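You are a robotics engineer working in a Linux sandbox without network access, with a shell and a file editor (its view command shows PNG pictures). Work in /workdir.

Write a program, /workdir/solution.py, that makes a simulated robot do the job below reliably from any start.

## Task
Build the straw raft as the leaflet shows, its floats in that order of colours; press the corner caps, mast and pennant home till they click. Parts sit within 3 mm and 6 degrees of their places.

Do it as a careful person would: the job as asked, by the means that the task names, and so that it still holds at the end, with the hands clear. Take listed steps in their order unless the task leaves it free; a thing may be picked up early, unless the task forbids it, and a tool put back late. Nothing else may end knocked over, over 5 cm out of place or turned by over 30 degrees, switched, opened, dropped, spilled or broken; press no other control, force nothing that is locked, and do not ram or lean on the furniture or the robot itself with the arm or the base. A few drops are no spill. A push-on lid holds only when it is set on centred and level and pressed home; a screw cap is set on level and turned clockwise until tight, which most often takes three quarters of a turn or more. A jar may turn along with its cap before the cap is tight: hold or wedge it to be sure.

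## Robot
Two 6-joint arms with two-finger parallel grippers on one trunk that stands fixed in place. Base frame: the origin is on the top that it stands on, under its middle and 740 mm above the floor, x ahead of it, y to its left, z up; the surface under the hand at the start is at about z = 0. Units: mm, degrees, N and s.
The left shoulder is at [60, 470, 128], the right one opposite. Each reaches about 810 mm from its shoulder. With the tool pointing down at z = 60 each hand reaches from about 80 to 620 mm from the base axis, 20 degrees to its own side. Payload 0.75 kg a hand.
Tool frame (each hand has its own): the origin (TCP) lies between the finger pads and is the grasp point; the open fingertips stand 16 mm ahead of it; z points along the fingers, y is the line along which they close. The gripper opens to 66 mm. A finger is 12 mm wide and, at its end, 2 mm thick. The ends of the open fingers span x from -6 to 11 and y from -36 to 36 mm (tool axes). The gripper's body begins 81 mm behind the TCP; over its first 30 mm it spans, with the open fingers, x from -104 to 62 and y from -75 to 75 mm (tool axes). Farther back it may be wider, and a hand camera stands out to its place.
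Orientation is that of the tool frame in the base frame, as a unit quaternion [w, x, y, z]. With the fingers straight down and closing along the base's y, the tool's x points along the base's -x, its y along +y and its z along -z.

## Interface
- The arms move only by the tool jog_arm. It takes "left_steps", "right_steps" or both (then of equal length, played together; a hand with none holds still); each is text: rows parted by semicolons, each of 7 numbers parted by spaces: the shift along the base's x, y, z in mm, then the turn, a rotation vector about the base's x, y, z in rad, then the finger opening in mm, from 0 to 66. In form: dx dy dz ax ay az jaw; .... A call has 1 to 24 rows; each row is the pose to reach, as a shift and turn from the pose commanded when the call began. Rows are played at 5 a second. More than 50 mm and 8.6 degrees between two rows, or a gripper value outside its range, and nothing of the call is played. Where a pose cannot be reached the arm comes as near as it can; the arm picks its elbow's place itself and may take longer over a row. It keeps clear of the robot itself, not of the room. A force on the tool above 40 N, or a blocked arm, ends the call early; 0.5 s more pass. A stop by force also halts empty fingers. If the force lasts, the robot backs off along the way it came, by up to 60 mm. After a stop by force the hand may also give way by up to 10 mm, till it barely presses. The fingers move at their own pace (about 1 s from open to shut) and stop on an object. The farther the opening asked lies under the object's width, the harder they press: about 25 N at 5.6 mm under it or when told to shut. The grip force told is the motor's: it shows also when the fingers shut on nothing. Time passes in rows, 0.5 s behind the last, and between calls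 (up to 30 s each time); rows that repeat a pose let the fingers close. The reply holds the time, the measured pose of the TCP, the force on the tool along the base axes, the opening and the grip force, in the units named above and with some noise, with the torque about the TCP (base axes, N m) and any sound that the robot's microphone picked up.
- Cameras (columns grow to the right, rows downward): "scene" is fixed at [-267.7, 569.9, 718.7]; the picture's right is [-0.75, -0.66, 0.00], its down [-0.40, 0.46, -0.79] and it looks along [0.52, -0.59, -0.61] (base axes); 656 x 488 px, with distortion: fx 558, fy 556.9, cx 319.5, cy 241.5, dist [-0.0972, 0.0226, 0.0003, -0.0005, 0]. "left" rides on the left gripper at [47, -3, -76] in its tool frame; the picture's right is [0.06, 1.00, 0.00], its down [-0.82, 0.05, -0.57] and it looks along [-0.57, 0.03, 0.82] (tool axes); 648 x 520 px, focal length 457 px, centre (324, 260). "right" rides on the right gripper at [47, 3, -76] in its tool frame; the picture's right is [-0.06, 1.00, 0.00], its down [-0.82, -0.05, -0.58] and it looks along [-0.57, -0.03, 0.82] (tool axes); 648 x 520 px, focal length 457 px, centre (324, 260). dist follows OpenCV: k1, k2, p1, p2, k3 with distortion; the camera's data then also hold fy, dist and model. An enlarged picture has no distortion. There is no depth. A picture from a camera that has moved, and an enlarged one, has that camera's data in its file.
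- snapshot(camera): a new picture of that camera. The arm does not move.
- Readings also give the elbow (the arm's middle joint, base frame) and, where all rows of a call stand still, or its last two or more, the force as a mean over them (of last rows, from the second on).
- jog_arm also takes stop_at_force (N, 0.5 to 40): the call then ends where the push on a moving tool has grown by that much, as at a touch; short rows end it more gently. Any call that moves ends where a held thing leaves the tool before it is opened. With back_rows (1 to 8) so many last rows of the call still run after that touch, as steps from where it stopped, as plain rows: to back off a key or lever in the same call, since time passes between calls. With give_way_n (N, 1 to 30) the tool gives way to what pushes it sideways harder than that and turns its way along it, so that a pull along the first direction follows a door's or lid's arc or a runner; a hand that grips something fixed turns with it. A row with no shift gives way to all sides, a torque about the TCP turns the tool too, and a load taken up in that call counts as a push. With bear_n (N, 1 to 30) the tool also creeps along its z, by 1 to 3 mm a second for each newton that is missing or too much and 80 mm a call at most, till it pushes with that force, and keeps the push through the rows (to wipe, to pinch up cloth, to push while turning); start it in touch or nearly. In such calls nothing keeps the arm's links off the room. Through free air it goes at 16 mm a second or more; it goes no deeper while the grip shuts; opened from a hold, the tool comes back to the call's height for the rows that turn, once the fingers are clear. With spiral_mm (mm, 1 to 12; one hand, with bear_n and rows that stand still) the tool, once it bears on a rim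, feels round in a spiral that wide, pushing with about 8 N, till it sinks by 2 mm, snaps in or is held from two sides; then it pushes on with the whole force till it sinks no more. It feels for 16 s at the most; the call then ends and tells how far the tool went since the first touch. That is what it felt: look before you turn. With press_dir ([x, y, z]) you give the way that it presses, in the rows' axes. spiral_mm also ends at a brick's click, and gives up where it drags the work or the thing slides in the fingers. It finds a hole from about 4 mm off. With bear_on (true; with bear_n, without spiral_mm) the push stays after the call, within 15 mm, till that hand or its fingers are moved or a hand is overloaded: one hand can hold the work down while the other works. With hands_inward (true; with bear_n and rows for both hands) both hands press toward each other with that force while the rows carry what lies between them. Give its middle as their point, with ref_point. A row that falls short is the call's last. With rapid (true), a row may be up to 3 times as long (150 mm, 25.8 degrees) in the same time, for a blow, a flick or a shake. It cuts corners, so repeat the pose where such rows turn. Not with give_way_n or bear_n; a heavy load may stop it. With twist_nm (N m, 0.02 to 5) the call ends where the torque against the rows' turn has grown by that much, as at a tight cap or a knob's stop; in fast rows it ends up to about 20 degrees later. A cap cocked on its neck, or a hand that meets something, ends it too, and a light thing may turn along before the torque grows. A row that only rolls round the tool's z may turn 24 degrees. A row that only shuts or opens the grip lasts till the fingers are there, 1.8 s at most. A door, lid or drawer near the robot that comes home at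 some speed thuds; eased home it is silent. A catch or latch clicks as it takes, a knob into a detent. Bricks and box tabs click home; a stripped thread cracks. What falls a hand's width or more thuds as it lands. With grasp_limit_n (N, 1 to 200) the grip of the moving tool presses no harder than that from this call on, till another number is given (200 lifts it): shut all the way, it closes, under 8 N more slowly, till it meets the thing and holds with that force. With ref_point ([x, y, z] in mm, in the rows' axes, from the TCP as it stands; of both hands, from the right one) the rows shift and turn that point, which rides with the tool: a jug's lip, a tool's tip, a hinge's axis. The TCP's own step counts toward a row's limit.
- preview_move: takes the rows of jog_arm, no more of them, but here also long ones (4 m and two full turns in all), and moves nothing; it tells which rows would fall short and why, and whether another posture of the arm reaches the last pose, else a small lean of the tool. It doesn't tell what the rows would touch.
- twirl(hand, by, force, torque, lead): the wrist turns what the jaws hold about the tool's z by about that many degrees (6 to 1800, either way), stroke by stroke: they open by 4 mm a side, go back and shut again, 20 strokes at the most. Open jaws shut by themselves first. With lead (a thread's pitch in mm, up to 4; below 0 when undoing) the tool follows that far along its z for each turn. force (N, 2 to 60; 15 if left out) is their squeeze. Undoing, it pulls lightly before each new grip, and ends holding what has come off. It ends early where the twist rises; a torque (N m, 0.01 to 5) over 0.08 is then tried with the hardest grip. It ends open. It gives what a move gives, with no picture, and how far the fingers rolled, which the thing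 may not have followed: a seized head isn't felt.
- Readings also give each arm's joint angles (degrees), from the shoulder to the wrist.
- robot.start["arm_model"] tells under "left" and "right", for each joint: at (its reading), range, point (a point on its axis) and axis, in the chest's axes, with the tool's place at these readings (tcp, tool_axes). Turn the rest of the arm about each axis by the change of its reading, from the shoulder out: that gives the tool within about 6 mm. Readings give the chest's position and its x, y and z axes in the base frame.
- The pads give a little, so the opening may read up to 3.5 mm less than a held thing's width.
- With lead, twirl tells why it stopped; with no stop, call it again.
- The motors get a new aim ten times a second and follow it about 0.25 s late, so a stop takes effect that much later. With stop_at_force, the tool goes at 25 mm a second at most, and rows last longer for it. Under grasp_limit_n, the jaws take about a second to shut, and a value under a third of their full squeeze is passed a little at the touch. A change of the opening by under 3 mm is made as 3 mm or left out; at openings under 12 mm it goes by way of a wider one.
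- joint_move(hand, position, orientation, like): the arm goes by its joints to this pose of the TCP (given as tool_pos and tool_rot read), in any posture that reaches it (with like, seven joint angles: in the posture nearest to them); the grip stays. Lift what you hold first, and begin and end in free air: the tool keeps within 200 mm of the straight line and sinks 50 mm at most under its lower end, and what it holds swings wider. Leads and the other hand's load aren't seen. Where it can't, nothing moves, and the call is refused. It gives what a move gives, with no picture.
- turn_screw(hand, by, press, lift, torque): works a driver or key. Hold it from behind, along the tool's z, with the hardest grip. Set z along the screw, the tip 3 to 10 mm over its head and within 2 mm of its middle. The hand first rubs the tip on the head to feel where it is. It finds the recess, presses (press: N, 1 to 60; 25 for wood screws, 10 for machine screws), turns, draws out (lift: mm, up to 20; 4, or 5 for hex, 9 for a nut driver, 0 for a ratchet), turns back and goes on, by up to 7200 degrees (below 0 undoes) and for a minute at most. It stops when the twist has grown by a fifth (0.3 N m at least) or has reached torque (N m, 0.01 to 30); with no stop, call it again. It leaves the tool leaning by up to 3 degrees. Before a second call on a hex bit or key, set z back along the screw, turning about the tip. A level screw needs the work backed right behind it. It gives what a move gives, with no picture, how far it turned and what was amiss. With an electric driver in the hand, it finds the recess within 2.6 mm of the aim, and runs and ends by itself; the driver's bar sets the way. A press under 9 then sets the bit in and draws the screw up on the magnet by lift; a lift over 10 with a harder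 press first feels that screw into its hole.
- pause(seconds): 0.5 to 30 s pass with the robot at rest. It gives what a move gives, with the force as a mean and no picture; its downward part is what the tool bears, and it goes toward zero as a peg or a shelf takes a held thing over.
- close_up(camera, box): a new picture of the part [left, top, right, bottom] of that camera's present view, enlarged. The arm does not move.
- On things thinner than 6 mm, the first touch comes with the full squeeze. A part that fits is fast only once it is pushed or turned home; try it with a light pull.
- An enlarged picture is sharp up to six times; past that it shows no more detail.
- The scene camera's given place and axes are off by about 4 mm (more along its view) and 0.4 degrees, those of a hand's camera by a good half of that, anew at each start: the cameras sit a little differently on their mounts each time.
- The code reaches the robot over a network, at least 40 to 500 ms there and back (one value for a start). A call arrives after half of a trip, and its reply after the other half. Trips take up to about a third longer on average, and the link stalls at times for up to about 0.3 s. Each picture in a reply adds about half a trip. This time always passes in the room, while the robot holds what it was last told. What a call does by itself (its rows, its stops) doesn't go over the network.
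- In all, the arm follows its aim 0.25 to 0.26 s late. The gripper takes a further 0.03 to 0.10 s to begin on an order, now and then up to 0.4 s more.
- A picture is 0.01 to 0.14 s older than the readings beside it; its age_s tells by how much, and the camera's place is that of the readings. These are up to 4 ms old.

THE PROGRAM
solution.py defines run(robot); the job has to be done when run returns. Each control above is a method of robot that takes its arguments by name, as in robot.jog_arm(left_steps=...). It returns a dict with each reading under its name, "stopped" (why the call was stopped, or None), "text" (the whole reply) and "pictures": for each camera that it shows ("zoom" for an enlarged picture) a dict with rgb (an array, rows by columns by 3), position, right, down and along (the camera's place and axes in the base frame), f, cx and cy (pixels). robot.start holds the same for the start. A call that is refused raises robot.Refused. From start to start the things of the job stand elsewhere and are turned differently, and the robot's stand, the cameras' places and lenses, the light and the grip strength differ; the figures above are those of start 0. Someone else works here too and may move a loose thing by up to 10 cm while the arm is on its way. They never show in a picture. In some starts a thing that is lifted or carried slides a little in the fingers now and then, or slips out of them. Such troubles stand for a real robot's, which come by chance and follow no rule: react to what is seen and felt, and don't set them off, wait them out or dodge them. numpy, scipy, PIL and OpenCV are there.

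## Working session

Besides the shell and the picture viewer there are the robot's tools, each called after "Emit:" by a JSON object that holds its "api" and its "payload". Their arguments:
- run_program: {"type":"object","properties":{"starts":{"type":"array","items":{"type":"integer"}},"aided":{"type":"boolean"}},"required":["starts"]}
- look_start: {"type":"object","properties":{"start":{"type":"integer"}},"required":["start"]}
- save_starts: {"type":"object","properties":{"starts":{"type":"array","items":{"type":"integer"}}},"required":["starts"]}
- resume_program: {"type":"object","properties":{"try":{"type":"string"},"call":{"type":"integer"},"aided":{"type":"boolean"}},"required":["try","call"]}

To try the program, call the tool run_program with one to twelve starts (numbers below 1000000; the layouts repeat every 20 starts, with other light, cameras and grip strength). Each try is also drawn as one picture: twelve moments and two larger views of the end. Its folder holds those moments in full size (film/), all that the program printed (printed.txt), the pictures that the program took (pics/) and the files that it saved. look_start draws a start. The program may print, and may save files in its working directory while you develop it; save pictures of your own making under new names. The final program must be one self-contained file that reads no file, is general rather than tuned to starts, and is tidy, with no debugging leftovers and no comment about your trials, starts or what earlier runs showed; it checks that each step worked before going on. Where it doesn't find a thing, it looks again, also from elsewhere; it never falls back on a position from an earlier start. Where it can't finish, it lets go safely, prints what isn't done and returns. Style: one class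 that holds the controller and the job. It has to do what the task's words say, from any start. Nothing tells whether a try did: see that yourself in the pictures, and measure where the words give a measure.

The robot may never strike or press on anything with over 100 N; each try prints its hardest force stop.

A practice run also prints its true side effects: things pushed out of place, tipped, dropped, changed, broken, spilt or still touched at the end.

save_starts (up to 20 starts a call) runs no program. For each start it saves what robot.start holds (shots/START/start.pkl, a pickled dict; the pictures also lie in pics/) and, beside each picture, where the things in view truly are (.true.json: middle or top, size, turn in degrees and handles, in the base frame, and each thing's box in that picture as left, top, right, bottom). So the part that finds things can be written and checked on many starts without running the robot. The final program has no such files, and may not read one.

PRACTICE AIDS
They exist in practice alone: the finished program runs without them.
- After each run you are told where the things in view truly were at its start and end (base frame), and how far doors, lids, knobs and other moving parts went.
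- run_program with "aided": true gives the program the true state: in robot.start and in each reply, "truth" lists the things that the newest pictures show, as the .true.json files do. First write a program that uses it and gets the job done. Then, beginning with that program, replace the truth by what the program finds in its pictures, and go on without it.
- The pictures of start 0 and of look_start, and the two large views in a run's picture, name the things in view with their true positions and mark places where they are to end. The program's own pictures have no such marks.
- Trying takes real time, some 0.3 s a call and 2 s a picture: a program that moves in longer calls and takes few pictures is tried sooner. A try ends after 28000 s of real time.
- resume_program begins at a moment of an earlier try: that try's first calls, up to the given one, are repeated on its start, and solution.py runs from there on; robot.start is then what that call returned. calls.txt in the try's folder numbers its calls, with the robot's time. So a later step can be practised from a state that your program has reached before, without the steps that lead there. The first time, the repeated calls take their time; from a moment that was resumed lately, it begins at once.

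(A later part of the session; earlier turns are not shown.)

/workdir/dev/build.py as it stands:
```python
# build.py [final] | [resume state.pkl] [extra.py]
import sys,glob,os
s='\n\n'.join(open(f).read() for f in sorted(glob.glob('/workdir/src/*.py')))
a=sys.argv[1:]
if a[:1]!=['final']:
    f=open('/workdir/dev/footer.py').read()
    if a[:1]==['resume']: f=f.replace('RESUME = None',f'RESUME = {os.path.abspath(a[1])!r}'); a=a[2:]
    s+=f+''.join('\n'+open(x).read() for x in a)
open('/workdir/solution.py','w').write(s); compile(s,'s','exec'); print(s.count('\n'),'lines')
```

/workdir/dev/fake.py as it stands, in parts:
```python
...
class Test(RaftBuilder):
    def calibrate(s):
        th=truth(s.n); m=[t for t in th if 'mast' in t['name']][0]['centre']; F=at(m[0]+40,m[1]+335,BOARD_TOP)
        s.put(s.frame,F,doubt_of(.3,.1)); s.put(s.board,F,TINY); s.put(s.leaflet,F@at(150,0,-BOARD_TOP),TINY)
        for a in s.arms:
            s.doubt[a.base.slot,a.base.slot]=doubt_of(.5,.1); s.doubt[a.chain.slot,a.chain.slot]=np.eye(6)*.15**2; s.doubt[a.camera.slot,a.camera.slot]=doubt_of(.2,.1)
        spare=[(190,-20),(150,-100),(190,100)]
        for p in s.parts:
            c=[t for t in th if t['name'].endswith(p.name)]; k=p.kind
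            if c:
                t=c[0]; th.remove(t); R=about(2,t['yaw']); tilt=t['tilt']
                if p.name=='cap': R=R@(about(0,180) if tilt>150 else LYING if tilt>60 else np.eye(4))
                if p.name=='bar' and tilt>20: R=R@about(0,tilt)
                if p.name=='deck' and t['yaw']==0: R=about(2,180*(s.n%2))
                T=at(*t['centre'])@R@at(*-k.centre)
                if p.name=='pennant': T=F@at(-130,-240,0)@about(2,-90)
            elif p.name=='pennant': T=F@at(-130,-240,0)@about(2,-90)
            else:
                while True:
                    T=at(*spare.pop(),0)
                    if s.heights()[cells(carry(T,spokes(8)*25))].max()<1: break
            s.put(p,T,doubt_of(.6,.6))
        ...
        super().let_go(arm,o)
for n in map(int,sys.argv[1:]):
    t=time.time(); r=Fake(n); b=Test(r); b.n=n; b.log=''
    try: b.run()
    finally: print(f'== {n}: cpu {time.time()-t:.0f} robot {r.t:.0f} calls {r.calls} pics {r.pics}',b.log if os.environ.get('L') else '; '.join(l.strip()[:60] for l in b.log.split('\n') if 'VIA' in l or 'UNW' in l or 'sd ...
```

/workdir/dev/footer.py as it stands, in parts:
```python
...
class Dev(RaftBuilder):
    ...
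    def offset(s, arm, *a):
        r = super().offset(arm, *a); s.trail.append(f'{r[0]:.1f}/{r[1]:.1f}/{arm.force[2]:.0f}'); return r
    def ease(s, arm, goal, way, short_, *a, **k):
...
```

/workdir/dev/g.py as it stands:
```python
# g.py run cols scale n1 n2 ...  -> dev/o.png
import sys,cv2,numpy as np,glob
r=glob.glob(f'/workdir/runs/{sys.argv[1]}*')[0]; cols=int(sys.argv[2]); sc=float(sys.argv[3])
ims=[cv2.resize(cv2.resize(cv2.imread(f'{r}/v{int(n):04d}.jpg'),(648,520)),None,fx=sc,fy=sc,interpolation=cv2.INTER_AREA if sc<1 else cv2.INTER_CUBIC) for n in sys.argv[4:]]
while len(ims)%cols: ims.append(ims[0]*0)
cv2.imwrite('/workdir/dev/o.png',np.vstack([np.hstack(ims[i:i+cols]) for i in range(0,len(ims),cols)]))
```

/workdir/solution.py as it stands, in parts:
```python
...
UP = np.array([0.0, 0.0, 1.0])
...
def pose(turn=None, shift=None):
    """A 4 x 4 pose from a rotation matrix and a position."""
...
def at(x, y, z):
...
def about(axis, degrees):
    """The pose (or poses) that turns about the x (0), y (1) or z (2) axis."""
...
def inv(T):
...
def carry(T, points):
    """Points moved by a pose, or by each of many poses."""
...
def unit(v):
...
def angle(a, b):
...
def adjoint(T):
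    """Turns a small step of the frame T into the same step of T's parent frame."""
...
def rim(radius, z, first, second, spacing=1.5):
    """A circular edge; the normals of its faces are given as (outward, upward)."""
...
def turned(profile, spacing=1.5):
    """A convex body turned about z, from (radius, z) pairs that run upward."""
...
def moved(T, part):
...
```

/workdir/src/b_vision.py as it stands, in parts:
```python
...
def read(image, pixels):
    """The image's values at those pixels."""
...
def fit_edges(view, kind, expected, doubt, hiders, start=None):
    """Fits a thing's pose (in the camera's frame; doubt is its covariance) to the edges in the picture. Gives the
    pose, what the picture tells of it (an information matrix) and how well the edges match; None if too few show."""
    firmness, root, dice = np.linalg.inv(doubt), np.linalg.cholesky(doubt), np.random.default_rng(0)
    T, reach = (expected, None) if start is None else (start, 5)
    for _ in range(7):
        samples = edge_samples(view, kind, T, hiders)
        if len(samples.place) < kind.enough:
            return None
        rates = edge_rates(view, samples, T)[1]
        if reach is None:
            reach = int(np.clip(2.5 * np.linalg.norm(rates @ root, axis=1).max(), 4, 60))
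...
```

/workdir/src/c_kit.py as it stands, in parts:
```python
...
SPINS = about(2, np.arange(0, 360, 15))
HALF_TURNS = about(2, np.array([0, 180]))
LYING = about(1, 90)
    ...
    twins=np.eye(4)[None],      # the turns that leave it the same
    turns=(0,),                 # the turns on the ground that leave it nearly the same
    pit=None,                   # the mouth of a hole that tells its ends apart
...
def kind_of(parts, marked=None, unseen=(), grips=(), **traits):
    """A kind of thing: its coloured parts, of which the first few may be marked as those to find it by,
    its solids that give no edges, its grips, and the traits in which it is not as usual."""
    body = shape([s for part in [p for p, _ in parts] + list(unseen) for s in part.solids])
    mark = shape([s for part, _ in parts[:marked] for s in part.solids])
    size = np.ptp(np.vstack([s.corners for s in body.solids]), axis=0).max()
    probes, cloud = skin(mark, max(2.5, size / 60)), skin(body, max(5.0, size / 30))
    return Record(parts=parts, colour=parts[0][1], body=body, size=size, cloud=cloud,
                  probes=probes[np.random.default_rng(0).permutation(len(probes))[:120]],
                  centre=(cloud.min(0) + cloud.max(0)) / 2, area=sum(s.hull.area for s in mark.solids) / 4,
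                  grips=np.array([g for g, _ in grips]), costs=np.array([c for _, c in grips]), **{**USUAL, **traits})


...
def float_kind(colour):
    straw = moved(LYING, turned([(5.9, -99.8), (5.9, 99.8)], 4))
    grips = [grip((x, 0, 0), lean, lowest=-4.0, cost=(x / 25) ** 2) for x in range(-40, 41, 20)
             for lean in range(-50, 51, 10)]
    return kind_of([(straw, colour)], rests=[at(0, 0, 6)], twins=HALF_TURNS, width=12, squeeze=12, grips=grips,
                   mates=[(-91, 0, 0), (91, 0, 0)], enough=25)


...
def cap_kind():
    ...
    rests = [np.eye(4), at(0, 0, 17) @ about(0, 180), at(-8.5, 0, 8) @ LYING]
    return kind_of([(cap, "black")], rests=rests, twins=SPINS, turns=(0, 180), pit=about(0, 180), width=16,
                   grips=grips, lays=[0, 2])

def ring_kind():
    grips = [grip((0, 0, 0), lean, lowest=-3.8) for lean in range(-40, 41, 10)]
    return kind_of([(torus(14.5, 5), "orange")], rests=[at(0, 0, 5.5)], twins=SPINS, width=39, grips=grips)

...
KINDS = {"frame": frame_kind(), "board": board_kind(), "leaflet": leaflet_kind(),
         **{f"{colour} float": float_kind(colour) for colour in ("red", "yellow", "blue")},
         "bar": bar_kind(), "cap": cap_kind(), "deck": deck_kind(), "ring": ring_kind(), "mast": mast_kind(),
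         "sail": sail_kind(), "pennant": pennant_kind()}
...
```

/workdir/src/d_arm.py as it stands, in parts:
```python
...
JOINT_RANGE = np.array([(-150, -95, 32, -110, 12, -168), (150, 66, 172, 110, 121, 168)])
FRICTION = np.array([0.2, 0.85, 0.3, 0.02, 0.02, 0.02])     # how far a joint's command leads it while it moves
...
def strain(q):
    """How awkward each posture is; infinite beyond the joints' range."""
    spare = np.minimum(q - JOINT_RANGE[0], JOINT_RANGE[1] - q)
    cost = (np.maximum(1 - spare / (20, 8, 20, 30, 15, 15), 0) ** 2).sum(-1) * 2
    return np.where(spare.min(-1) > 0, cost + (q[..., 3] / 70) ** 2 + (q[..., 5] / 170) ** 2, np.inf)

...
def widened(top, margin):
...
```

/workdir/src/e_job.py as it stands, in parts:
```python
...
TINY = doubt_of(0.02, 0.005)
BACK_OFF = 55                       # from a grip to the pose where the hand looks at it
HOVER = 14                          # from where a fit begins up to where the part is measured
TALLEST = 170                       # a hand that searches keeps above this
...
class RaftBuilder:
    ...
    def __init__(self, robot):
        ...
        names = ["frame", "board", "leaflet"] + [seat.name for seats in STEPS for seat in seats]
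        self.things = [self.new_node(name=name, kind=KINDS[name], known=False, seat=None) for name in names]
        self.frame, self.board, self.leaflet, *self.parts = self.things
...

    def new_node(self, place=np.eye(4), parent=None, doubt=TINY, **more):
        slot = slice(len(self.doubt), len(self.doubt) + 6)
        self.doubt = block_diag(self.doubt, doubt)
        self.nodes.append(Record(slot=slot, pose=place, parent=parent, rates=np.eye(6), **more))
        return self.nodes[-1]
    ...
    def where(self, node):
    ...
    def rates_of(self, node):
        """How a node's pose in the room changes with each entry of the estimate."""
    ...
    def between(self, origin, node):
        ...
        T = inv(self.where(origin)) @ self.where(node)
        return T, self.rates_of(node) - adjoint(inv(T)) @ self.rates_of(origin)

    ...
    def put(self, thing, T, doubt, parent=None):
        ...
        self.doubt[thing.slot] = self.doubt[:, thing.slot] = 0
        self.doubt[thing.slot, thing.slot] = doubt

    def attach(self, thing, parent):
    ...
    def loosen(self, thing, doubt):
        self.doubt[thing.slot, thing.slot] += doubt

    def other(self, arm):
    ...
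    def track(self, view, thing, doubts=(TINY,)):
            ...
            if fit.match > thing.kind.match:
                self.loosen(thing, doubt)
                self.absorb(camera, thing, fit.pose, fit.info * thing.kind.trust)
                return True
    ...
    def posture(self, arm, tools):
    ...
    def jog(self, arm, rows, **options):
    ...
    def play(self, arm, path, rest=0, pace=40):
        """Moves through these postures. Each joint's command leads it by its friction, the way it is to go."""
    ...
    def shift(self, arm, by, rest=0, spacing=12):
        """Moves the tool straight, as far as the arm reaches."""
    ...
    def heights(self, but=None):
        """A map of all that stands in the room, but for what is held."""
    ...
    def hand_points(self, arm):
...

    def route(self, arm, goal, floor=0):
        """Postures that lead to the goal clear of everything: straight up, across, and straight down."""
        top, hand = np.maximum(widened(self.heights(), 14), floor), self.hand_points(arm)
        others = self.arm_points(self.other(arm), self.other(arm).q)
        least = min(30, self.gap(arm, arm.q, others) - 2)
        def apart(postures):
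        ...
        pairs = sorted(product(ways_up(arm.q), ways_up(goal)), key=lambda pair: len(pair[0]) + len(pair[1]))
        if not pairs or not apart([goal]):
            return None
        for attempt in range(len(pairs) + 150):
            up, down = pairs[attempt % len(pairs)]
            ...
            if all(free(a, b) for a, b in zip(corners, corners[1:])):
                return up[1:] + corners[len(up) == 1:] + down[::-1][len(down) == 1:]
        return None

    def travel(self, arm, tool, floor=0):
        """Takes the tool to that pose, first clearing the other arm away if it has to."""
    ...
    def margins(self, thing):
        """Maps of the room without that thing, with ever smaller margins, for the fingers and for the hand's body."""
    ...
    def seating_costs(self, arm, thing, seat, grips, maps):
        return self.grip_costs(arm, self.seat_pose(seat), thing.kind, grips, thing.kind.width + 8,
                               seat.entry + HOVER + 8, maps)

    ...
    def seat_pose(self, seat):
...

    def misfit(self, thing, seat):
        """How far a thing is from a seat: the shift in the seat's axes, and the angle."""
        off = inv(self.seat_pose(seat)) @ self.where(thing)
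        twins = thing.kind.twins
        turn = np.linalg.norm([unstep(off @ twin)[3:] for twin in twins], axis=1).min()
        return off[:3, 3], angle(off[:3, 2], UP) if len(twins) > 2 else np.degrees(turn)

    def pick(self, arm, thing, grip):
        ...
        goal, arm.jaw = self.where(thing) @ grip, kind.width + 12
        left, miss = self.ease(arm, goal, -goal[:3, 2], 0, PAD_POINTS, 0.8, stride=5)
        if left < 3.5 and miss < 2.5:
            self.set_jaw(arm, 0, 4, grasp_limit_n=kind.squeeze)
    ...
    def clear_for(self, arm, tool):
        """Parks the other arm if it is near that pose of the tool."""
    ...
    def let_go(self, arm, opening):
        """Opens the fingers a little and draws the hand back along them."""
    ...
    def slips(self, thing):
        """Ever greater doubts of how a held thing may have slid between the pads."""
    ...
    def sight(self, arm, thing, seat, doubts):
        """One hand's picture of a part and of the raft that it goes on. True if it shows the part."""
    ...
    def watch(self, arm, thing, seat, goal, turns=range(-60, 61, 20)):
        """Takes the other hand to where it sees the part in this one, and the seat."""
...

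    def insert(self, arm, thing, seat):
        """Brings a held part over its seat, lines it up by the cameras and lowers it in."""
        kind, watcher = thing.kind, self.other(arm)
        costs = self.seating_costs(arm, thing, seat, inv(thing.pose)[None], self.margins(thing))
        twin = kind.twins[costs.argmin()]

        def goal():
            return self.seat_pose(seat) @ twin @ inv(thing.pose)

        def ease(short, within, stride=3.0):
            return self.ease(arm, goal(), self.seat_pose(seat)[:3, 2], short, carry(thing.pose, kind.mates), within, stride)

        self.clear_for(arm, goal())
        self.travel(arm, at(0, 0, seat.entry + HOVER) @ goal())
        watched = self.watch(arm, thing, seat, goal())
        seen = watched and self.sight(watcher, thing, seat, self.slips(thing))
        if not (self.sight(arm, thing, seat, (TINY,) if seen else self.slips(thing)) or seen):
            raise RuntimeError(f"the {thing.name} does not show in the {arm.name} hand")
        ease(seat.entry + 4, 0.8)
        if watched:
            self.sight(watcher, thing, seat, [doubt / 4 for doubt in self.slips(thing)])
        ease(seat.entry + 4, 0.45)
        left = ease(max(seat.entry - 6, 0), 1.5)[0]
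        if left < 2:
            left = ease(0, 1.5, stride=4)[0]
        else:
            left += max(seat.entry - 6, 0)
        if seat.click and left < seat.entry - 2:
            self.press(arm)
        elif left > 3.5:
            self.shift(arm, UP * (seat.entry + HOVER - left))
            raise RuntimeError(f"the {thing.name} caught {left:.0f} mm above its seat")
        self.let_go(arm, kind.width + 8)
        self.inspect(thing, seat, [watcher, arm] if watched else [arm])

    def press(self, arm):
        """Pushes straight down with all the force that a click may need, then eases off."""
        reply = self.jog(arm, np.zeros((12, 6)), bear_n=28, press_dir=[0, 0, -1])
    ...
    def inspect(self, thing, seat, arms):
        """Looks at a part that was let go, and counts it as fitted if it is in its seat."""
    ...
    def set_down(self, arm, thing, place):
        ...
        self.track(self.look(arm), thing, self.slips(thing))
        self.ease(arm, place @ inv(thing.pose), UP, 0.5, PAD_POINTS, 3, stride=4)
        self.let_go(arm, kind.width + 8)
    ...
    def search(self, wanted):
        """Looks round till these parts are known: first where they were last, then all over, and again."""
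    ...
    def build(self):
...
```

```bash
cd /workdir
cat > /tmp/ed.py <<'EOF'
import re,sys
def sub(path,old,new,count=1):
    s=open('/workdir/src/'+path).read()
    assert s.count(old)>=1,(path,old[:60])
    assert count!=1 or s.count(old)==1,('many',path,old[:60])
    open('/workdir/src/'+path,'w').write(s.replace(old,new))
def method(name,new,path='e_job.py',indent='    '):
    s=open('/workdir/src/'+path).read()
    m=re.search(rf'^{indent}def {name}\(.*?(?=^{indent}def |^{indent}# ---|^[^ \n]|\Z)',s,re.S|re.M); assert m,name
    new=new.strip('\n')
    open('/workdir/src/'+path,'w').write(s[:m.start()]+(new+('\n\n' if indent else '\n\n\n') if new else '')+s[m.end():])
def func(name,new,path): method(name,new,path,'')
EOF
cp /tmp/ed.py dev/ed.py
cat > /tmp/a.py <<'EOF'
exec(open('/workdir/dev/ed.py').read())
sub('c_kit.py',"    turns=(0,),    ","    spin=None,                  # the axis that it is round about\n    turns=(0,),    ")
sub('c_kit.py',"""    straw = moved(LYING, turned([(5.9, -99.8), (5.9, 99.8)], 4))
""","""    straw = turned([(5.9, -99.8), (5.9, 99.8)], 4)
    straw.edges = np.vstack([rim(5.9, z, (1, 0), (1, 0), 1.0).edges for z in (-99.8, 99.8)])
""")
sub('c_kit.py',"""kind_of([(straw, colour)], rests=[at(0, 0, 6)], twins=HALF_TURNS, width=12, squeeze=12, grips=grips,
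                   mates""","""kind_of([(moved(LYING, straw), colour)], rests=[at(0, 0, 6)], twins=HALF_TURNS, spin=0, width=12, squeeze=12,
                   grips=grips, mates""")
sub('c_kit.py',"rests=rests, twins=SPINS, turns=(0, 180), pit","rests=rests, twins=SPINS, spin=2, turns=(0, 180), pit")
sub('c_kit.py',"twins=SPINS, width=39","twins=SPINS, spin=2, width=39")
sub('c_kit.py',"twins=SPINS, turns=(0, 180),\n                   width=8","twins=SPINS, spin=2,\n                   turns=(0, 180), width=8")
sub('c_kit.py',"""    return Record(parts=parts, colour""","""    free = np.diag([1.0] * 3 + [axis != traits.get("spin") for axis in range(3)])
    return Record(parts=parts, free=free, colour""")
sub('b_vision.py',"""    firmness, root, dice""","""    doubt = kind.free @ doubt @ kind.free + 1e-9 * np.eye(6)
    firmness, root, dice""")
sub('e_job.py',"""rates=np.eye(6), **more))""","""rates=np.eye(6), free=free, **more))""")
sub('e_job.py',"doubt=TINY, **more):","doubt=TINY, free=np.eye(6), **more):")
sub('e_job.py',"""self.things = [self.new_node(name=name, kind=KINDS[name], known=False, seat=None) for name in names]""",
"""self.things = [self.new_node(name=name, kind=KINDS[name], free=KINDS[name].free, known=False, seat=None)
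                       for name in names]""")
sub('e_job.py',"return T, self.rates_of(node) - adjoint(inv(T)) @ self.rates_of(origin)","return T, node.free @ (self.rates_of(node) - adjoint(inv(T)) @ self.rates_of(origin))")
sub('e_job.py',"self.doubt[thing.slot, thing.slot] = doubt\n","self.loosen(thing, doubt)\n")
sub('e_job.py',"self.doubt[thing.slot, thing.slot] += doubt","self.doubt[thing.slot, thing.slot] += thing.free @ doubt @ thing.free")
sub('d_arm.py',"spare / (20, 8, 20, 30, 15, 15)","spare / (20, 8, (45, 15)[0], 30, 25, 15)")
sub('d_arm.py',"""    spare = np.minimum(q - JOINT_RANGE[0], JOINT_RANGE[1] - q)
    cost = (np.maximum(1 - spare / (20, 8, (45, 15)[0], 30, 25, 15), 0) ** 2).sum(-1) * 2
""","""    spare = np.minimum((q - JOINT_RANGE[0]) / (20, 8, 45, 30, 25, 15), (JOINT_RANGE[1] - q) / (20, 8, 20, 30, 15, 15))
    cost = (np.maximum(1 - spare, 0) ** 2).sum(-1) * 3
""")
method('ease','''
    def ease(self, arm, goal, way, short, points, stride=2.5, free=True):
        """Brings the tool along a way to stand that far short of the goal, steering the given points of it by its
        readings. Plain shifts in short steps keep the joints' friction steady, so it turns only if it has to and is
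        free to. It ends early where it is held up. Gives how far it is from the goal, along the way and across."""
        lag, start_force = 0.0, arm.force @ way
        left, across, skew = self.offset(arm, goal, way, points)
        while left > short + 0.8 and lag < 11 and not (lag > 2 and arm.force @ way - start_force > 12):
            advance = min(max(stride, 0.4 * (left - short - 10)), 25)
            if free and (skew > 0.6 or np.linalg.norm(across) > 3) and left - short > 5:
                advance = max(advance, 4)
                self.play(arm, [self.posture(arm, at(*way * (left - advance)) @ goal)])
            else:
                self.nudge(arm, -way * advance - across * (0.75 if free else 0.4))
            before, (left, across, skew) = left, self.offset(arm, goal, way, points)
            lag = max(lag + advance - max(before - left, 0) * 2, 0)
        return left, np.linalg.norm(across) + skew

    def nudge(self, arm, by):
        """A plain shift of the tool, with a lead for the waist's friction where that turns about."""
        sideways = np.cross(UP, self.where(arm.tool)[:3, 3] - arm.base.pose[:3, 3])
        wish, before = by @ unit(sideways), arm.readings
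        if abs(wish) < 0.25:
            by = by - wish * unit(sideways)
        else:
            by = by + 0.6 * (np.sign(wish) - arm.slack[0]) * np.radians(FRICTION[0]) * sideways
            arm.slack[0] = np.sign(wish)
        self.jog(arm, [np.r_[by, 0, 0, 0]])
        arm.slack = np.where(np.abs(arm.readings - before) > 0.2, np.sign(arm.readings - before), arm.slack)
''')
method('offset','''
    def offset(self, arm, goal, way, points):
        """How far these points of the tool are from their goal along the way, their shift across it, and their skew."""
        tool = self.where(arm.tool)
        off = carry(tool, points) - carry(goal, points)
        across = off - np.outer(off @ way, way)
        lean = max(angle(tool[:3, axis], goal[:3, axis]) for axis in range(3))
        return off.mean(0) @ way, across.mean(0), max(np.linalg.norm(across - across.mean(0), axis=1).max(), lean - 0.7)
''')
sub('e_job.py',"PAD_POINTS, 0.8, stride=5)\n        if left < 3.5 and miss < 2.5","PAD_POINTS)\n        if left < 3.5 and miss < 3.5")
sub('e_job.py',"PAD_POINTS, 3, stride=4)","PAD_POINTS)")
sub('e_job.py',"HOVER = 14     ","HOVER = 36     ")
sub('e_job.py',"seat.entry + HOVER + 8, maps","seat.entry + HOVER, maps")
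method('insert','''
    def insert(self, arm, thing, seat):
        """Brings a held part over its seat, lines it up by the cameras and lowers it in."""
        kind, watcher = thing.kind, self.other(arm)
        costs = self.seating_costs(arm, thing, seat, inv(thing.pose)[None], self.margins(thing))
        twin = kind.twins[costs.argmin()]

        def goal():
            return self.seat_pose(seat) @ twin @ inv(thing.pose)

        def ease(short, **options):
            return self.ease(arm, goal(), self.seat_pose(seat)[:3, 2], short, carry(thing.pose, kind.mates), **options)

        self.clear_for(arm, goal())
        self.travel(arm, at(0, 0, seat.entry + HOVER) @ goal())
        watched = self.watch(arm, thing, seat, goal())
        seen = watched and self.sight(watcher, thing, seat, self.slips(thing))
        if not (self.sight(arm, thing, seat, (TINY,) if seen else self.slips(thing)) or seen):
            raise RuntimeError(f"the {thing.name} does not show in the {arm.name} hand")
        ease(seat.entry + 16)
        if watched:
            self.sight(watcher, thing, seat, [doubt / 4 for doubt in self.slips(thing)])
        for _ in range(3):
            if ease(seat.entry + 3)[1] < 1.4:
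                break
            self.shift(arm, UP * 28)
        left = ease(max(seat.entry - 8, 0), free=False)[0]
        if left < seat.entry - 4:
            left = ease(0, stride=4, free=False)[0]
        if seat.click and left < seat.entry - 2:
            self.press(arm)
        elif left > 3.5:
            self.shift(arm, UP * (seat.entry + HOVER - left))
            raise RuntimeError(f"the {thing.name} caught {left:.0f} mm above its seat")
        self.let_go(arm, kind.width + 8)
        self.inspect(thing, seat, [watcher, arm] if watched else [arm])
''')
method('misfit','''
    def misfit(self, thing, seat):
        """How far a thing is from a seat: the shift in the seat's axes, and the angle."""
        off, kind = inv(self.seat_pose(seat)) @ self.where(thing), thing.kind
        axes = range(3) if kind.spin is None else [kind.spin]
        return off[:3, 3], min(max(angle(off[:3, axis], twin[:3, axis]) for axis in axes) for twin in kind.twins)
''')
sub('e_job.py','''    def route(self, arm, goal, floor=0):
        """Postures that lead to the goal clear of everything: straight up, across, and straight down."""
        top, hand = np.maximum(widened(self.heights(), 14), floor), self.hand_points(arm)
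''','''    def route(self, arm, goal, floor=0, margin=14):
        """Postures that lead to the goal clear of everything: straight up, across, and straight down."""
        top, hand = np.maximum(widened(self.heights(), margin), floor), self.hand_points(arm)
''')
sub('e_job.py','''        if not pairs or not apart([goal]):
            return None
        for attempt in range(len(pairs) + 150):''','''        if not apart([goal]):
            return None
        for attempt in range(len(pairs) + 150 if pairs else 0):''')
sub('e_job.py','''down[::-1][len(down) == 1:]
        return None''','''down[::-1][len(down) == 1:]
        return self.route(arm, goal, floor, margin - 6) if margin > 6 else None''')
sub('e_job.py',"np.maximum(widened(self.heights(), 14), floor)\n        usable","np.maximum(widened(self.heights(), 24), floor)\n        usable")
EOF
python3 /tmp/a.py && python3 - <<'EOF'
s=open('/workdir/dev/footer.py').read()
s=s.replace("s.trail.append(f'{r[0]:.1f}/{r[1]:.1f}/{arm.force[2]:.0f}')","s.trail.append(f'{r[0]:.0f}/{np.linalg.norm(r[1]):.1f}' + (f's{r[2]:.1f}' if r[2] > .6 else '') + (f'F{arm.force[2]:.0f}' if arm.force[2] > 7 else ''))")
open('/workdir/dev/footer.py','w').write(s)
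s=open('/workdir/dev/fake.py').read()
s=s.replace("spare=[(190,-20),(150,-100),(190,100)]","spare=[(x,y) for x in(100,140,190) for y in(-100,-20,100)]")
s=s.replace("""'VIA' in l or 'UNW' in l or 'sd' in l and float(l.split('sd')[1][:4])>.6)""","""'VIA' in l or 'UNW' in l)""")
s=s.replace("for n in map(int,sys.argv[1:]):","""_print=print; said=[]
def print(*a,**k):
    if a not in said[-2:] and a[0]!='The raft is built.' and not a[0].startswith(('Not done','Stopped')): _print(*a,**k)
    said.append(a)
for n in map(int,sys.argv[1:]):""")
open('/workdir/dev/fake.py','w').write(s)
EOF
L=1 timeout 550 python3 dev/fake.py 7 2>&1 | tail -40; python3 dev/build.py
```

```text
Trying again: the cap sits 2.6 mm and 1 degrees off.
== 7: cpu 14 robot 941 calls 723 pics 108 
 red float l lean 20 -> lean 20 sd1.47 q[-46,47,55,-15,63,49] cpu1 t50
 yellow fl l lean 20 -> lean 20 sd0.66 q[-48,43,63,-15,59,48] cpu1 t43
 blue floa l lean 20 -> lean 20 sd0.62 q[-50,39,70,-15,55,47] cpu1 t45
 blue floa l lean 10 -> lean  9 sd1.14 q[-54,42,64,-7,67,-142] cpu1 t48
 yellow fl l lean 10 -> lean  9 sd0.99 q[-57,38,70,-6,64,-144] cpu1 t51
 red float l lean 10 -> lean 10 sd0.80 q[-59,35,77,-6,60,-147] cpu1 t50
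 bar       l lean 40 -> lean 40 sd0.62 q[-66,24,103,52,48,-100] cpu1 t58
 bar       r lean  0 -> lean  1 sd0.66 q[50,33,77,0,70,50] cpu1 t49
 cap       l lean 10 -> lean 11 sd0.56 q[-43,37,67,0,65,2] cpu1 t51
 cap       r lean 10 -> lean 11 sd0.64 q[43,37,67,0,65,-3] cpu1 t56
 cap       l lean  0 -> lean  1 sd0.63 q[-58,23,91,0,66,2] cpu0 t52
 cap       r lean  0 -> lean  1 sd0.69 q[58,23,92,0,65,-2]
 cap       r lean  1 -> lean  1 sd0.66 q[58,24,89,0,68,-2] cpu0 t42
 deck      r lean 30 -> lean 30 sd0.45 q[45,27,92,30,43,-64] cpu1 t47
 ring      l lean  0 -> lean  1 sd0.54 q[-53,40,61,0,78,7] cpu1 t56
 mast      r lean 35 -> lean 36 sd0.41 q[66,30,81,-38,59,-97] cpu1 t58
 sail      r lean 40 -> lean 43 sd0.57 q[52,12,97,11,29,-15] cpu1 t64
 pennant   r lean 20 -> lean 20 sd0.57 q[49,28,57,13,80,-41] cpu0 t46
1732 lines
```

Emit:
{"api": "run_program", "payload": {"starts": [27]}}

```text
start 27: the program ran to its end; ended at 149 s after 59 calls; force stops 0; side effects: none; picture: runs/014_start27/film.png
truly, at the start (base frame, mm): red float middle [295.0, 250.0, 23.0], turned -90.0 degrees; yellow float middle [381.0, 250.0, 23.0], turned -90.0 degrees; blue float middle [252.0, 250.0, 23.0], turned -90.0 degrees; blue float middle [424.0, 250.0, 23.0], turned -90.0 degrees; yellow float middle [467.0, 250.0, 23.0], turned -90.0 degrees; red float middle [338.0, 250.0, 23.0], turned -90.0 degrees; green clamp bar middle [385.0, -155.0, 27.0], turned -90.0 degrees; green clamp bar middle [385.0, -205.0, 27.0], turned -90.0 degrees; brown deck middle [385.0, -268.0, 28.0], turned 0.0 degrees; orange life ring middle [124.0, -36.0, 6.0], turned -42.0 degrees; striped sail middle [435.0, -330.0, 54.0], turned 0.0 degrees; black corner cap middle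 [349.0, 129.0, 18.0], turned -176.0 degrees; black corner cap middle [196.0, -31.0, 9.0], turned -118.0 degrees; black corner cap middle [182.0, 194.0, 9.0], turned -123.0 degrees; black corner cap middle [254.0, -158.0, 18.0], turned 86.0 degrees; purple mast middle [340.0, -335.0, 84.0], turned -90.0 degrees
truly, at the end (base frame, mm): red float middle [295.0, 250.0, 23.0], turned -90.0 degrees; yellow float middle [381.0, 250.0, 23.0], turned -90.0 degrees; blue float middle [252.0, 250.0, 23.0], turned -90.0 degrees; blue float middle [424.0, 250.0, 23.0], turned -90.0 degrees; yellow float middle [467.0, 250.0, 23.0], turned -90.0 degrees; red float middle [338.0, 250.0, 23.0], turned -90.0 degrees; green clamp bar middle [385.0, -155.0, 27.0], turned -90.0 degrees; green clamp bar middle [385.0, -205.0, 27.0], turned -90.0 degrees; brown deck middle [385.0, -268.0, 28.0], turned 0.0 degrees; orange life ring middle [124.0, -36.0, 6.0], turned -42.0 degrees; striped sail middle [435.0, -330.0, 54.0], turned 0.0 degrees; black corner cap middle [349.0, 129.0, 18.0], turned -176.0 degrees; black corner cap middle [196.0, -31.0, 9.0], turned -118.0 degrees; black corner cap middle [182.0, 194.0, 9.0], turned -123.0 degrees; black corner cap middle [254.0, -158.0, 18.0], turned 86.0 degrees; purple mast middle [340.0, -335.0, 84.0], turned -90.0 degrees
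sd0.2>[0.1 0.2 0.2][0.4 0.3 0. ]
 56   141   see l56 cap n78 m1.00 d[0.1 0.  0.1][-0. -0. -0.] sd0.3>[0.1 0.3 0.2][0.5 0.4 0. ]
 56   141   see l56 cap n94 m1.00 d[-0.1  0.1 -0. ][-0. -0. -0.] sd0.3>[0.2 0.1 0.3][0.3 0.3 0. ]
 56   141   see l56 deck n179 m0.97 d[ 0.  -0.1 -0. ][ 0. -0.  0.] sd0.6>[0.3 0.6 0.3][0.3 0.1 0.2]
 56   141   see l56 ring n96 m0.64 d[ 0.  -0.  -0.1][-0.1  0.1  0. ] sd0.4>[0.1 0.4 0.4][0.5 0.6 0. ]
 56   141   see l56 pennant n136 m0.68 d[0.5 0.1 0.1][0.  0.1 0.5] sd1.7>[1.4 0.4 0.7][0.8 1.2 0.7]
 57   145 station<56 left -> True  tcp[363 398 304] lean12 w66.0 f[-9  2 -7]
 58   145   see l58 frame n508 m0.76 d[ 0.5  0.2 -0.2][ 0. -0.  0.] sd0.5>[0.2 0.2 0.3][0.  0.1 0. ]
 58   145   see l58 red float n43 m0.84 d[ 0. -0.  0.][-0.  0.  0.] sd0.3>[0.2 0.1 0.2][0.  0.1 0. ]
 58   145   see l58 yellow float n134 m0.99 d[-0.  -0.1 -0. ][ 0. -0. -0.] sd0.3>[0.2 0.1 0.3][0.  0.1 0.1]
 58   145   see l58 blue float n63 m0.96 d[ 0.   0.1 -0.2][-0. -0. -0.] sd0.2>[0.1 0.1 0.2][0.  0.1 0. ]
 58   145   see l58 blue float n136 m0.99 d[-0. -0. -0.][0. 0. 0.] sd0.2>[0.1 0.1 0.2][0.  0.1 0.1]
 58   145   see l58 yellow float n134 m1.00 d[-0. -0.  0.][-0. -0. -0.] sd0.2>[0.1 0.1 0.2][0.  0.1 0.1]
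 58   145   see l58 red float n90 m1.00 d[-0. -0.  0.][-0. -0. -0.] sd0.2>[0.1 0.1 0.2][0.  0.1 0. ]
Stopped: not found: mast.
 59   148 park<58 left   tcp[226 400 258] lean6 w66.0 f[4 0 6]
 59   148 park<59 right -> ERR the right arm cannot get out of the way  tcp[285 -11 198] lean5 w66.0 f[-1 -2  0]
Not cleared away: the right arm cannot get out of the way.
Not done: red float, yellow float, blue float, blue float, yellow float, red float, bar, bar, cap, cap, cap, cap, deck, ring, mast, sail, pennant.
END red float True False [-84.5 250.2  14.2]
END yellow float True False [ 88.  250.1  13.8]
END blue float True False [-127.6  250.2   14.2]
END blue float True False [ 44.7 250.2  14.2]
END yellow float True False [  1.6 250.1  14. ]
END red float True False [-41.4 250.   14. ]
END bar True False [   4.7 -155.3   17.4]
END bar True False [   4.8 -205.1   17.7]
END cap True False [-184.2  -31.     0.1]
END cap True False [-31.  129.1   8.7]
END cap True False [-126.  -158.9    8.1]
END cap True False [-198.4  194.2    0.2]
END deck True False [   5.  -268.6   18.7]
END ring True False [-256.   -36.3   -3.5]
END mast False False [ -41.  -426.4   66.8]
END sail True False [  55.  -330.2   45.2]
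END pennant True False [-138.  -229.7   11.6]
cpu 38.043862544
```

```bash
cd /workdir && grep -E "mast|pennant|station|park|ERR" runs/014_start27/printed.txt | head -32 | cut -c1-150; python3 dev/g.py 014 3 .8 7 19 24 26 15 30
```

```text
  1     3  park<0 right   tcp[ 232 -401  259] lean6 w66.0 f[5 2 4]
  2     6  station<1 left -> True  tcp[206 115 282] lean3 w66.0 f[  5 -12   5]
  6    18  station<5 left -> True  tcp[362 176 229] lean18 w66.0 f[ 9 -7  4]
  8    18     see l7 mast n164 m0.72 d[-2.9 -1.7  0.5][-0.4  0.1 -0. ] sd4.1>[2.4 0.9 0.8][0.5 1.3 0. ]
  8    18  FOUND mast [ 334.1 -446.6   75.4] x[ 0.4  0.9 -0. ] z[-0.  0.  1.]
  8    18     see l7 pennant n135 m0.68 d[ 0.6 -3.6 -0.1][ -0.3   0.3 -14. ] sd3.7>[1.6 0.5 0.8][0.9 1.3 0.9]
  8    18  FOUND pennant [ 253.7 -247.4   20.5] x[ 0.4  0.9 -0. ] z[-0.  0.  1.]
  9    27  station<8 left -> True  tcp[200 -27 199] lean18 w66.0 f[-3 15 -5]
 11    33  park<10 left   tcp[231 404 260] lean5 w66.0 f[ 4 -1  5]
 12    36  station<11 right -> True  tcp[259 -89 273] lean2 w66.0 f[ -6 -13  -8]
 14    42  station<13 right -> True  tcp[ 364 -136  222] lean3 w66.0 f[-10 -10  -5]
 16    48  station<15 right -> True  tcp[284 -12 200] lean5 w66.0 f[ -9 -20  -8]
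 17    48 station<17 right -> False  tcp[283 -12 200] lean5 w66.0 f[ -9 -20  -8]
 18    51 park<17 left   tcp[231 399 253] lean5 w66.0 f[0 0 2]
 18    51 station<18 right -> False  tcp[283 -12 200] lean5 w66.0 f[ -7 -18  -8]
 19    53 station<18 left -> True  tcp[159 286 274] lean2 w66.0 f[-1  5 -6]
 21    53 station<21 right -> False  tcp[284 -11 200] lean5 w66.0 f[ -7 -15  -6]
 22    59 park<21 left   tcp[228 404 256] lean6 w66.0 f[ 3 -2  6]
 22    59 station<22 right -> False  tcp[284 -11 200] lean5 w66.0 f[ -5 -11  -4]
 22    59 station<22 right -> False  tcp[284 -11 200] lean5 w66.0 f[ -5 -11  -4]
 23    61 park<22 left   tcp[232 398 246] lean4 w66.0 f[0 1 5]
 23    61 station<23 right -> False  tcp[284 -11 200] lean5 w66.0 f[ -5 -10  -3]
 24    65 station<23 left -> True  tcp[128 272 279] lean3 w66.0 f[-1  4 -7]
 25    65   MISS l25 mast n24 m0.00
 25    65   see l25 pennant n127 m0.53 d[-0.2 -0.1 -0. ][ 0.   0.1 -0.1] sd1.5>[0.7 0.5 0.5][0.8 1.1 0.8]
 25    65 station<25 right -> False  tcp[285 -11 200] lean5 w66.0 f[-3 -9 -4]
 26    69 park<25 left   tcp[227 399 256] lean6 w66.0 f[ 3 -1  6]
 26    69 station<26 right -> False  tcp[285 -11 199] lean5 w66.0 f[-2 -6 -2]
 27    72 station<26 left -> True  tcp[326 235 272] lean2 w66.0 f[-6  5 -5]
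 28    72 station<28 right -> False  tcp[285 -11 199] lean5 w66.0 f[-2 -5 -2]
 29    76 park<28 left   tcp[230 402 257] lean6 w66.0 f[ 4 -3  5]
 29    76 station<29 right -> False  tcp[285 -11 199] lean5 w66.0 f[-2 -5 -2][ WARN:0@0.011] global loadsave.cpp:275 findDecoder imread_('/workdir/runs/014_start27/v0019.jpg'): can't open/read file: check file path/integrity
Traceback (most recent call last):
  File "/workdir/dev/g.py", line 4, in <module>
    ims=[cv2.resize(cv2.resize(cv2.imread(f'{r}/v{int(n):04d}.jpg'),(648,520)),None,fx=sc,fy=sc,interpolation=cv2.INTER_AREA if sc<1 else cv2.INTER_CUBIC) for n in sys.argv[4:]]
                    ~~~~~~~~~~^^^^^^^^^^^^^^^^^^^^^^^^^^^^^^^^^^^^^^^^^^^^^^^^
cv2.error: OpenCV(4.12.0) /io/opencv/modules/imgproc/src/resize.cpp:4208: error: (-215:Assertion failed) !ssize.empty() in function 'resize'
```

```bash
cd /workdir && cat > dev/z.py <<'EOF'
# z.py run cols  n:x:y:half ...  crops of overlays -> dev/o.png
import sys,cv2,numpy as np,glob
r=glob.glob(f'/workdir/runs/{sys.argv[1]}*')[0]; cols=int(sys.argv[2]); ims=[]
for a in sys.argv[3:]:
    n,x,y,h=map(int,a.split(':')); im=cv2.imread(f'{r}/v{n:04d}.jpg'); ims.append(cv2.resize(cv2.getRectSubPix(im,(2*h,2*h),(x,y)),(480,480),interpolation=cv2.INTER_CUBIC))
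while len(ims)%cols: ims.append(ims[0]*0)
cv2.imwrite('/workdir/dev/o.png',np.vstack([np.hstack(ims[i:i+cols]) for i in range(0,len(ims),cols)]))
EOF
python3 dev/g.py 014 2 1.2 7 56; cp dev/o.png dev/o2.png; python3 dev/g.py 010 2 1.2 24 26; python3 -c "
import cv2,numpy as np; cv2.imwrite('dev/o.png',np.vstack([cv2.imread('dev/o2.png'),cv2.imread('dev/o.png')]))"
```

```text
(no output)
```

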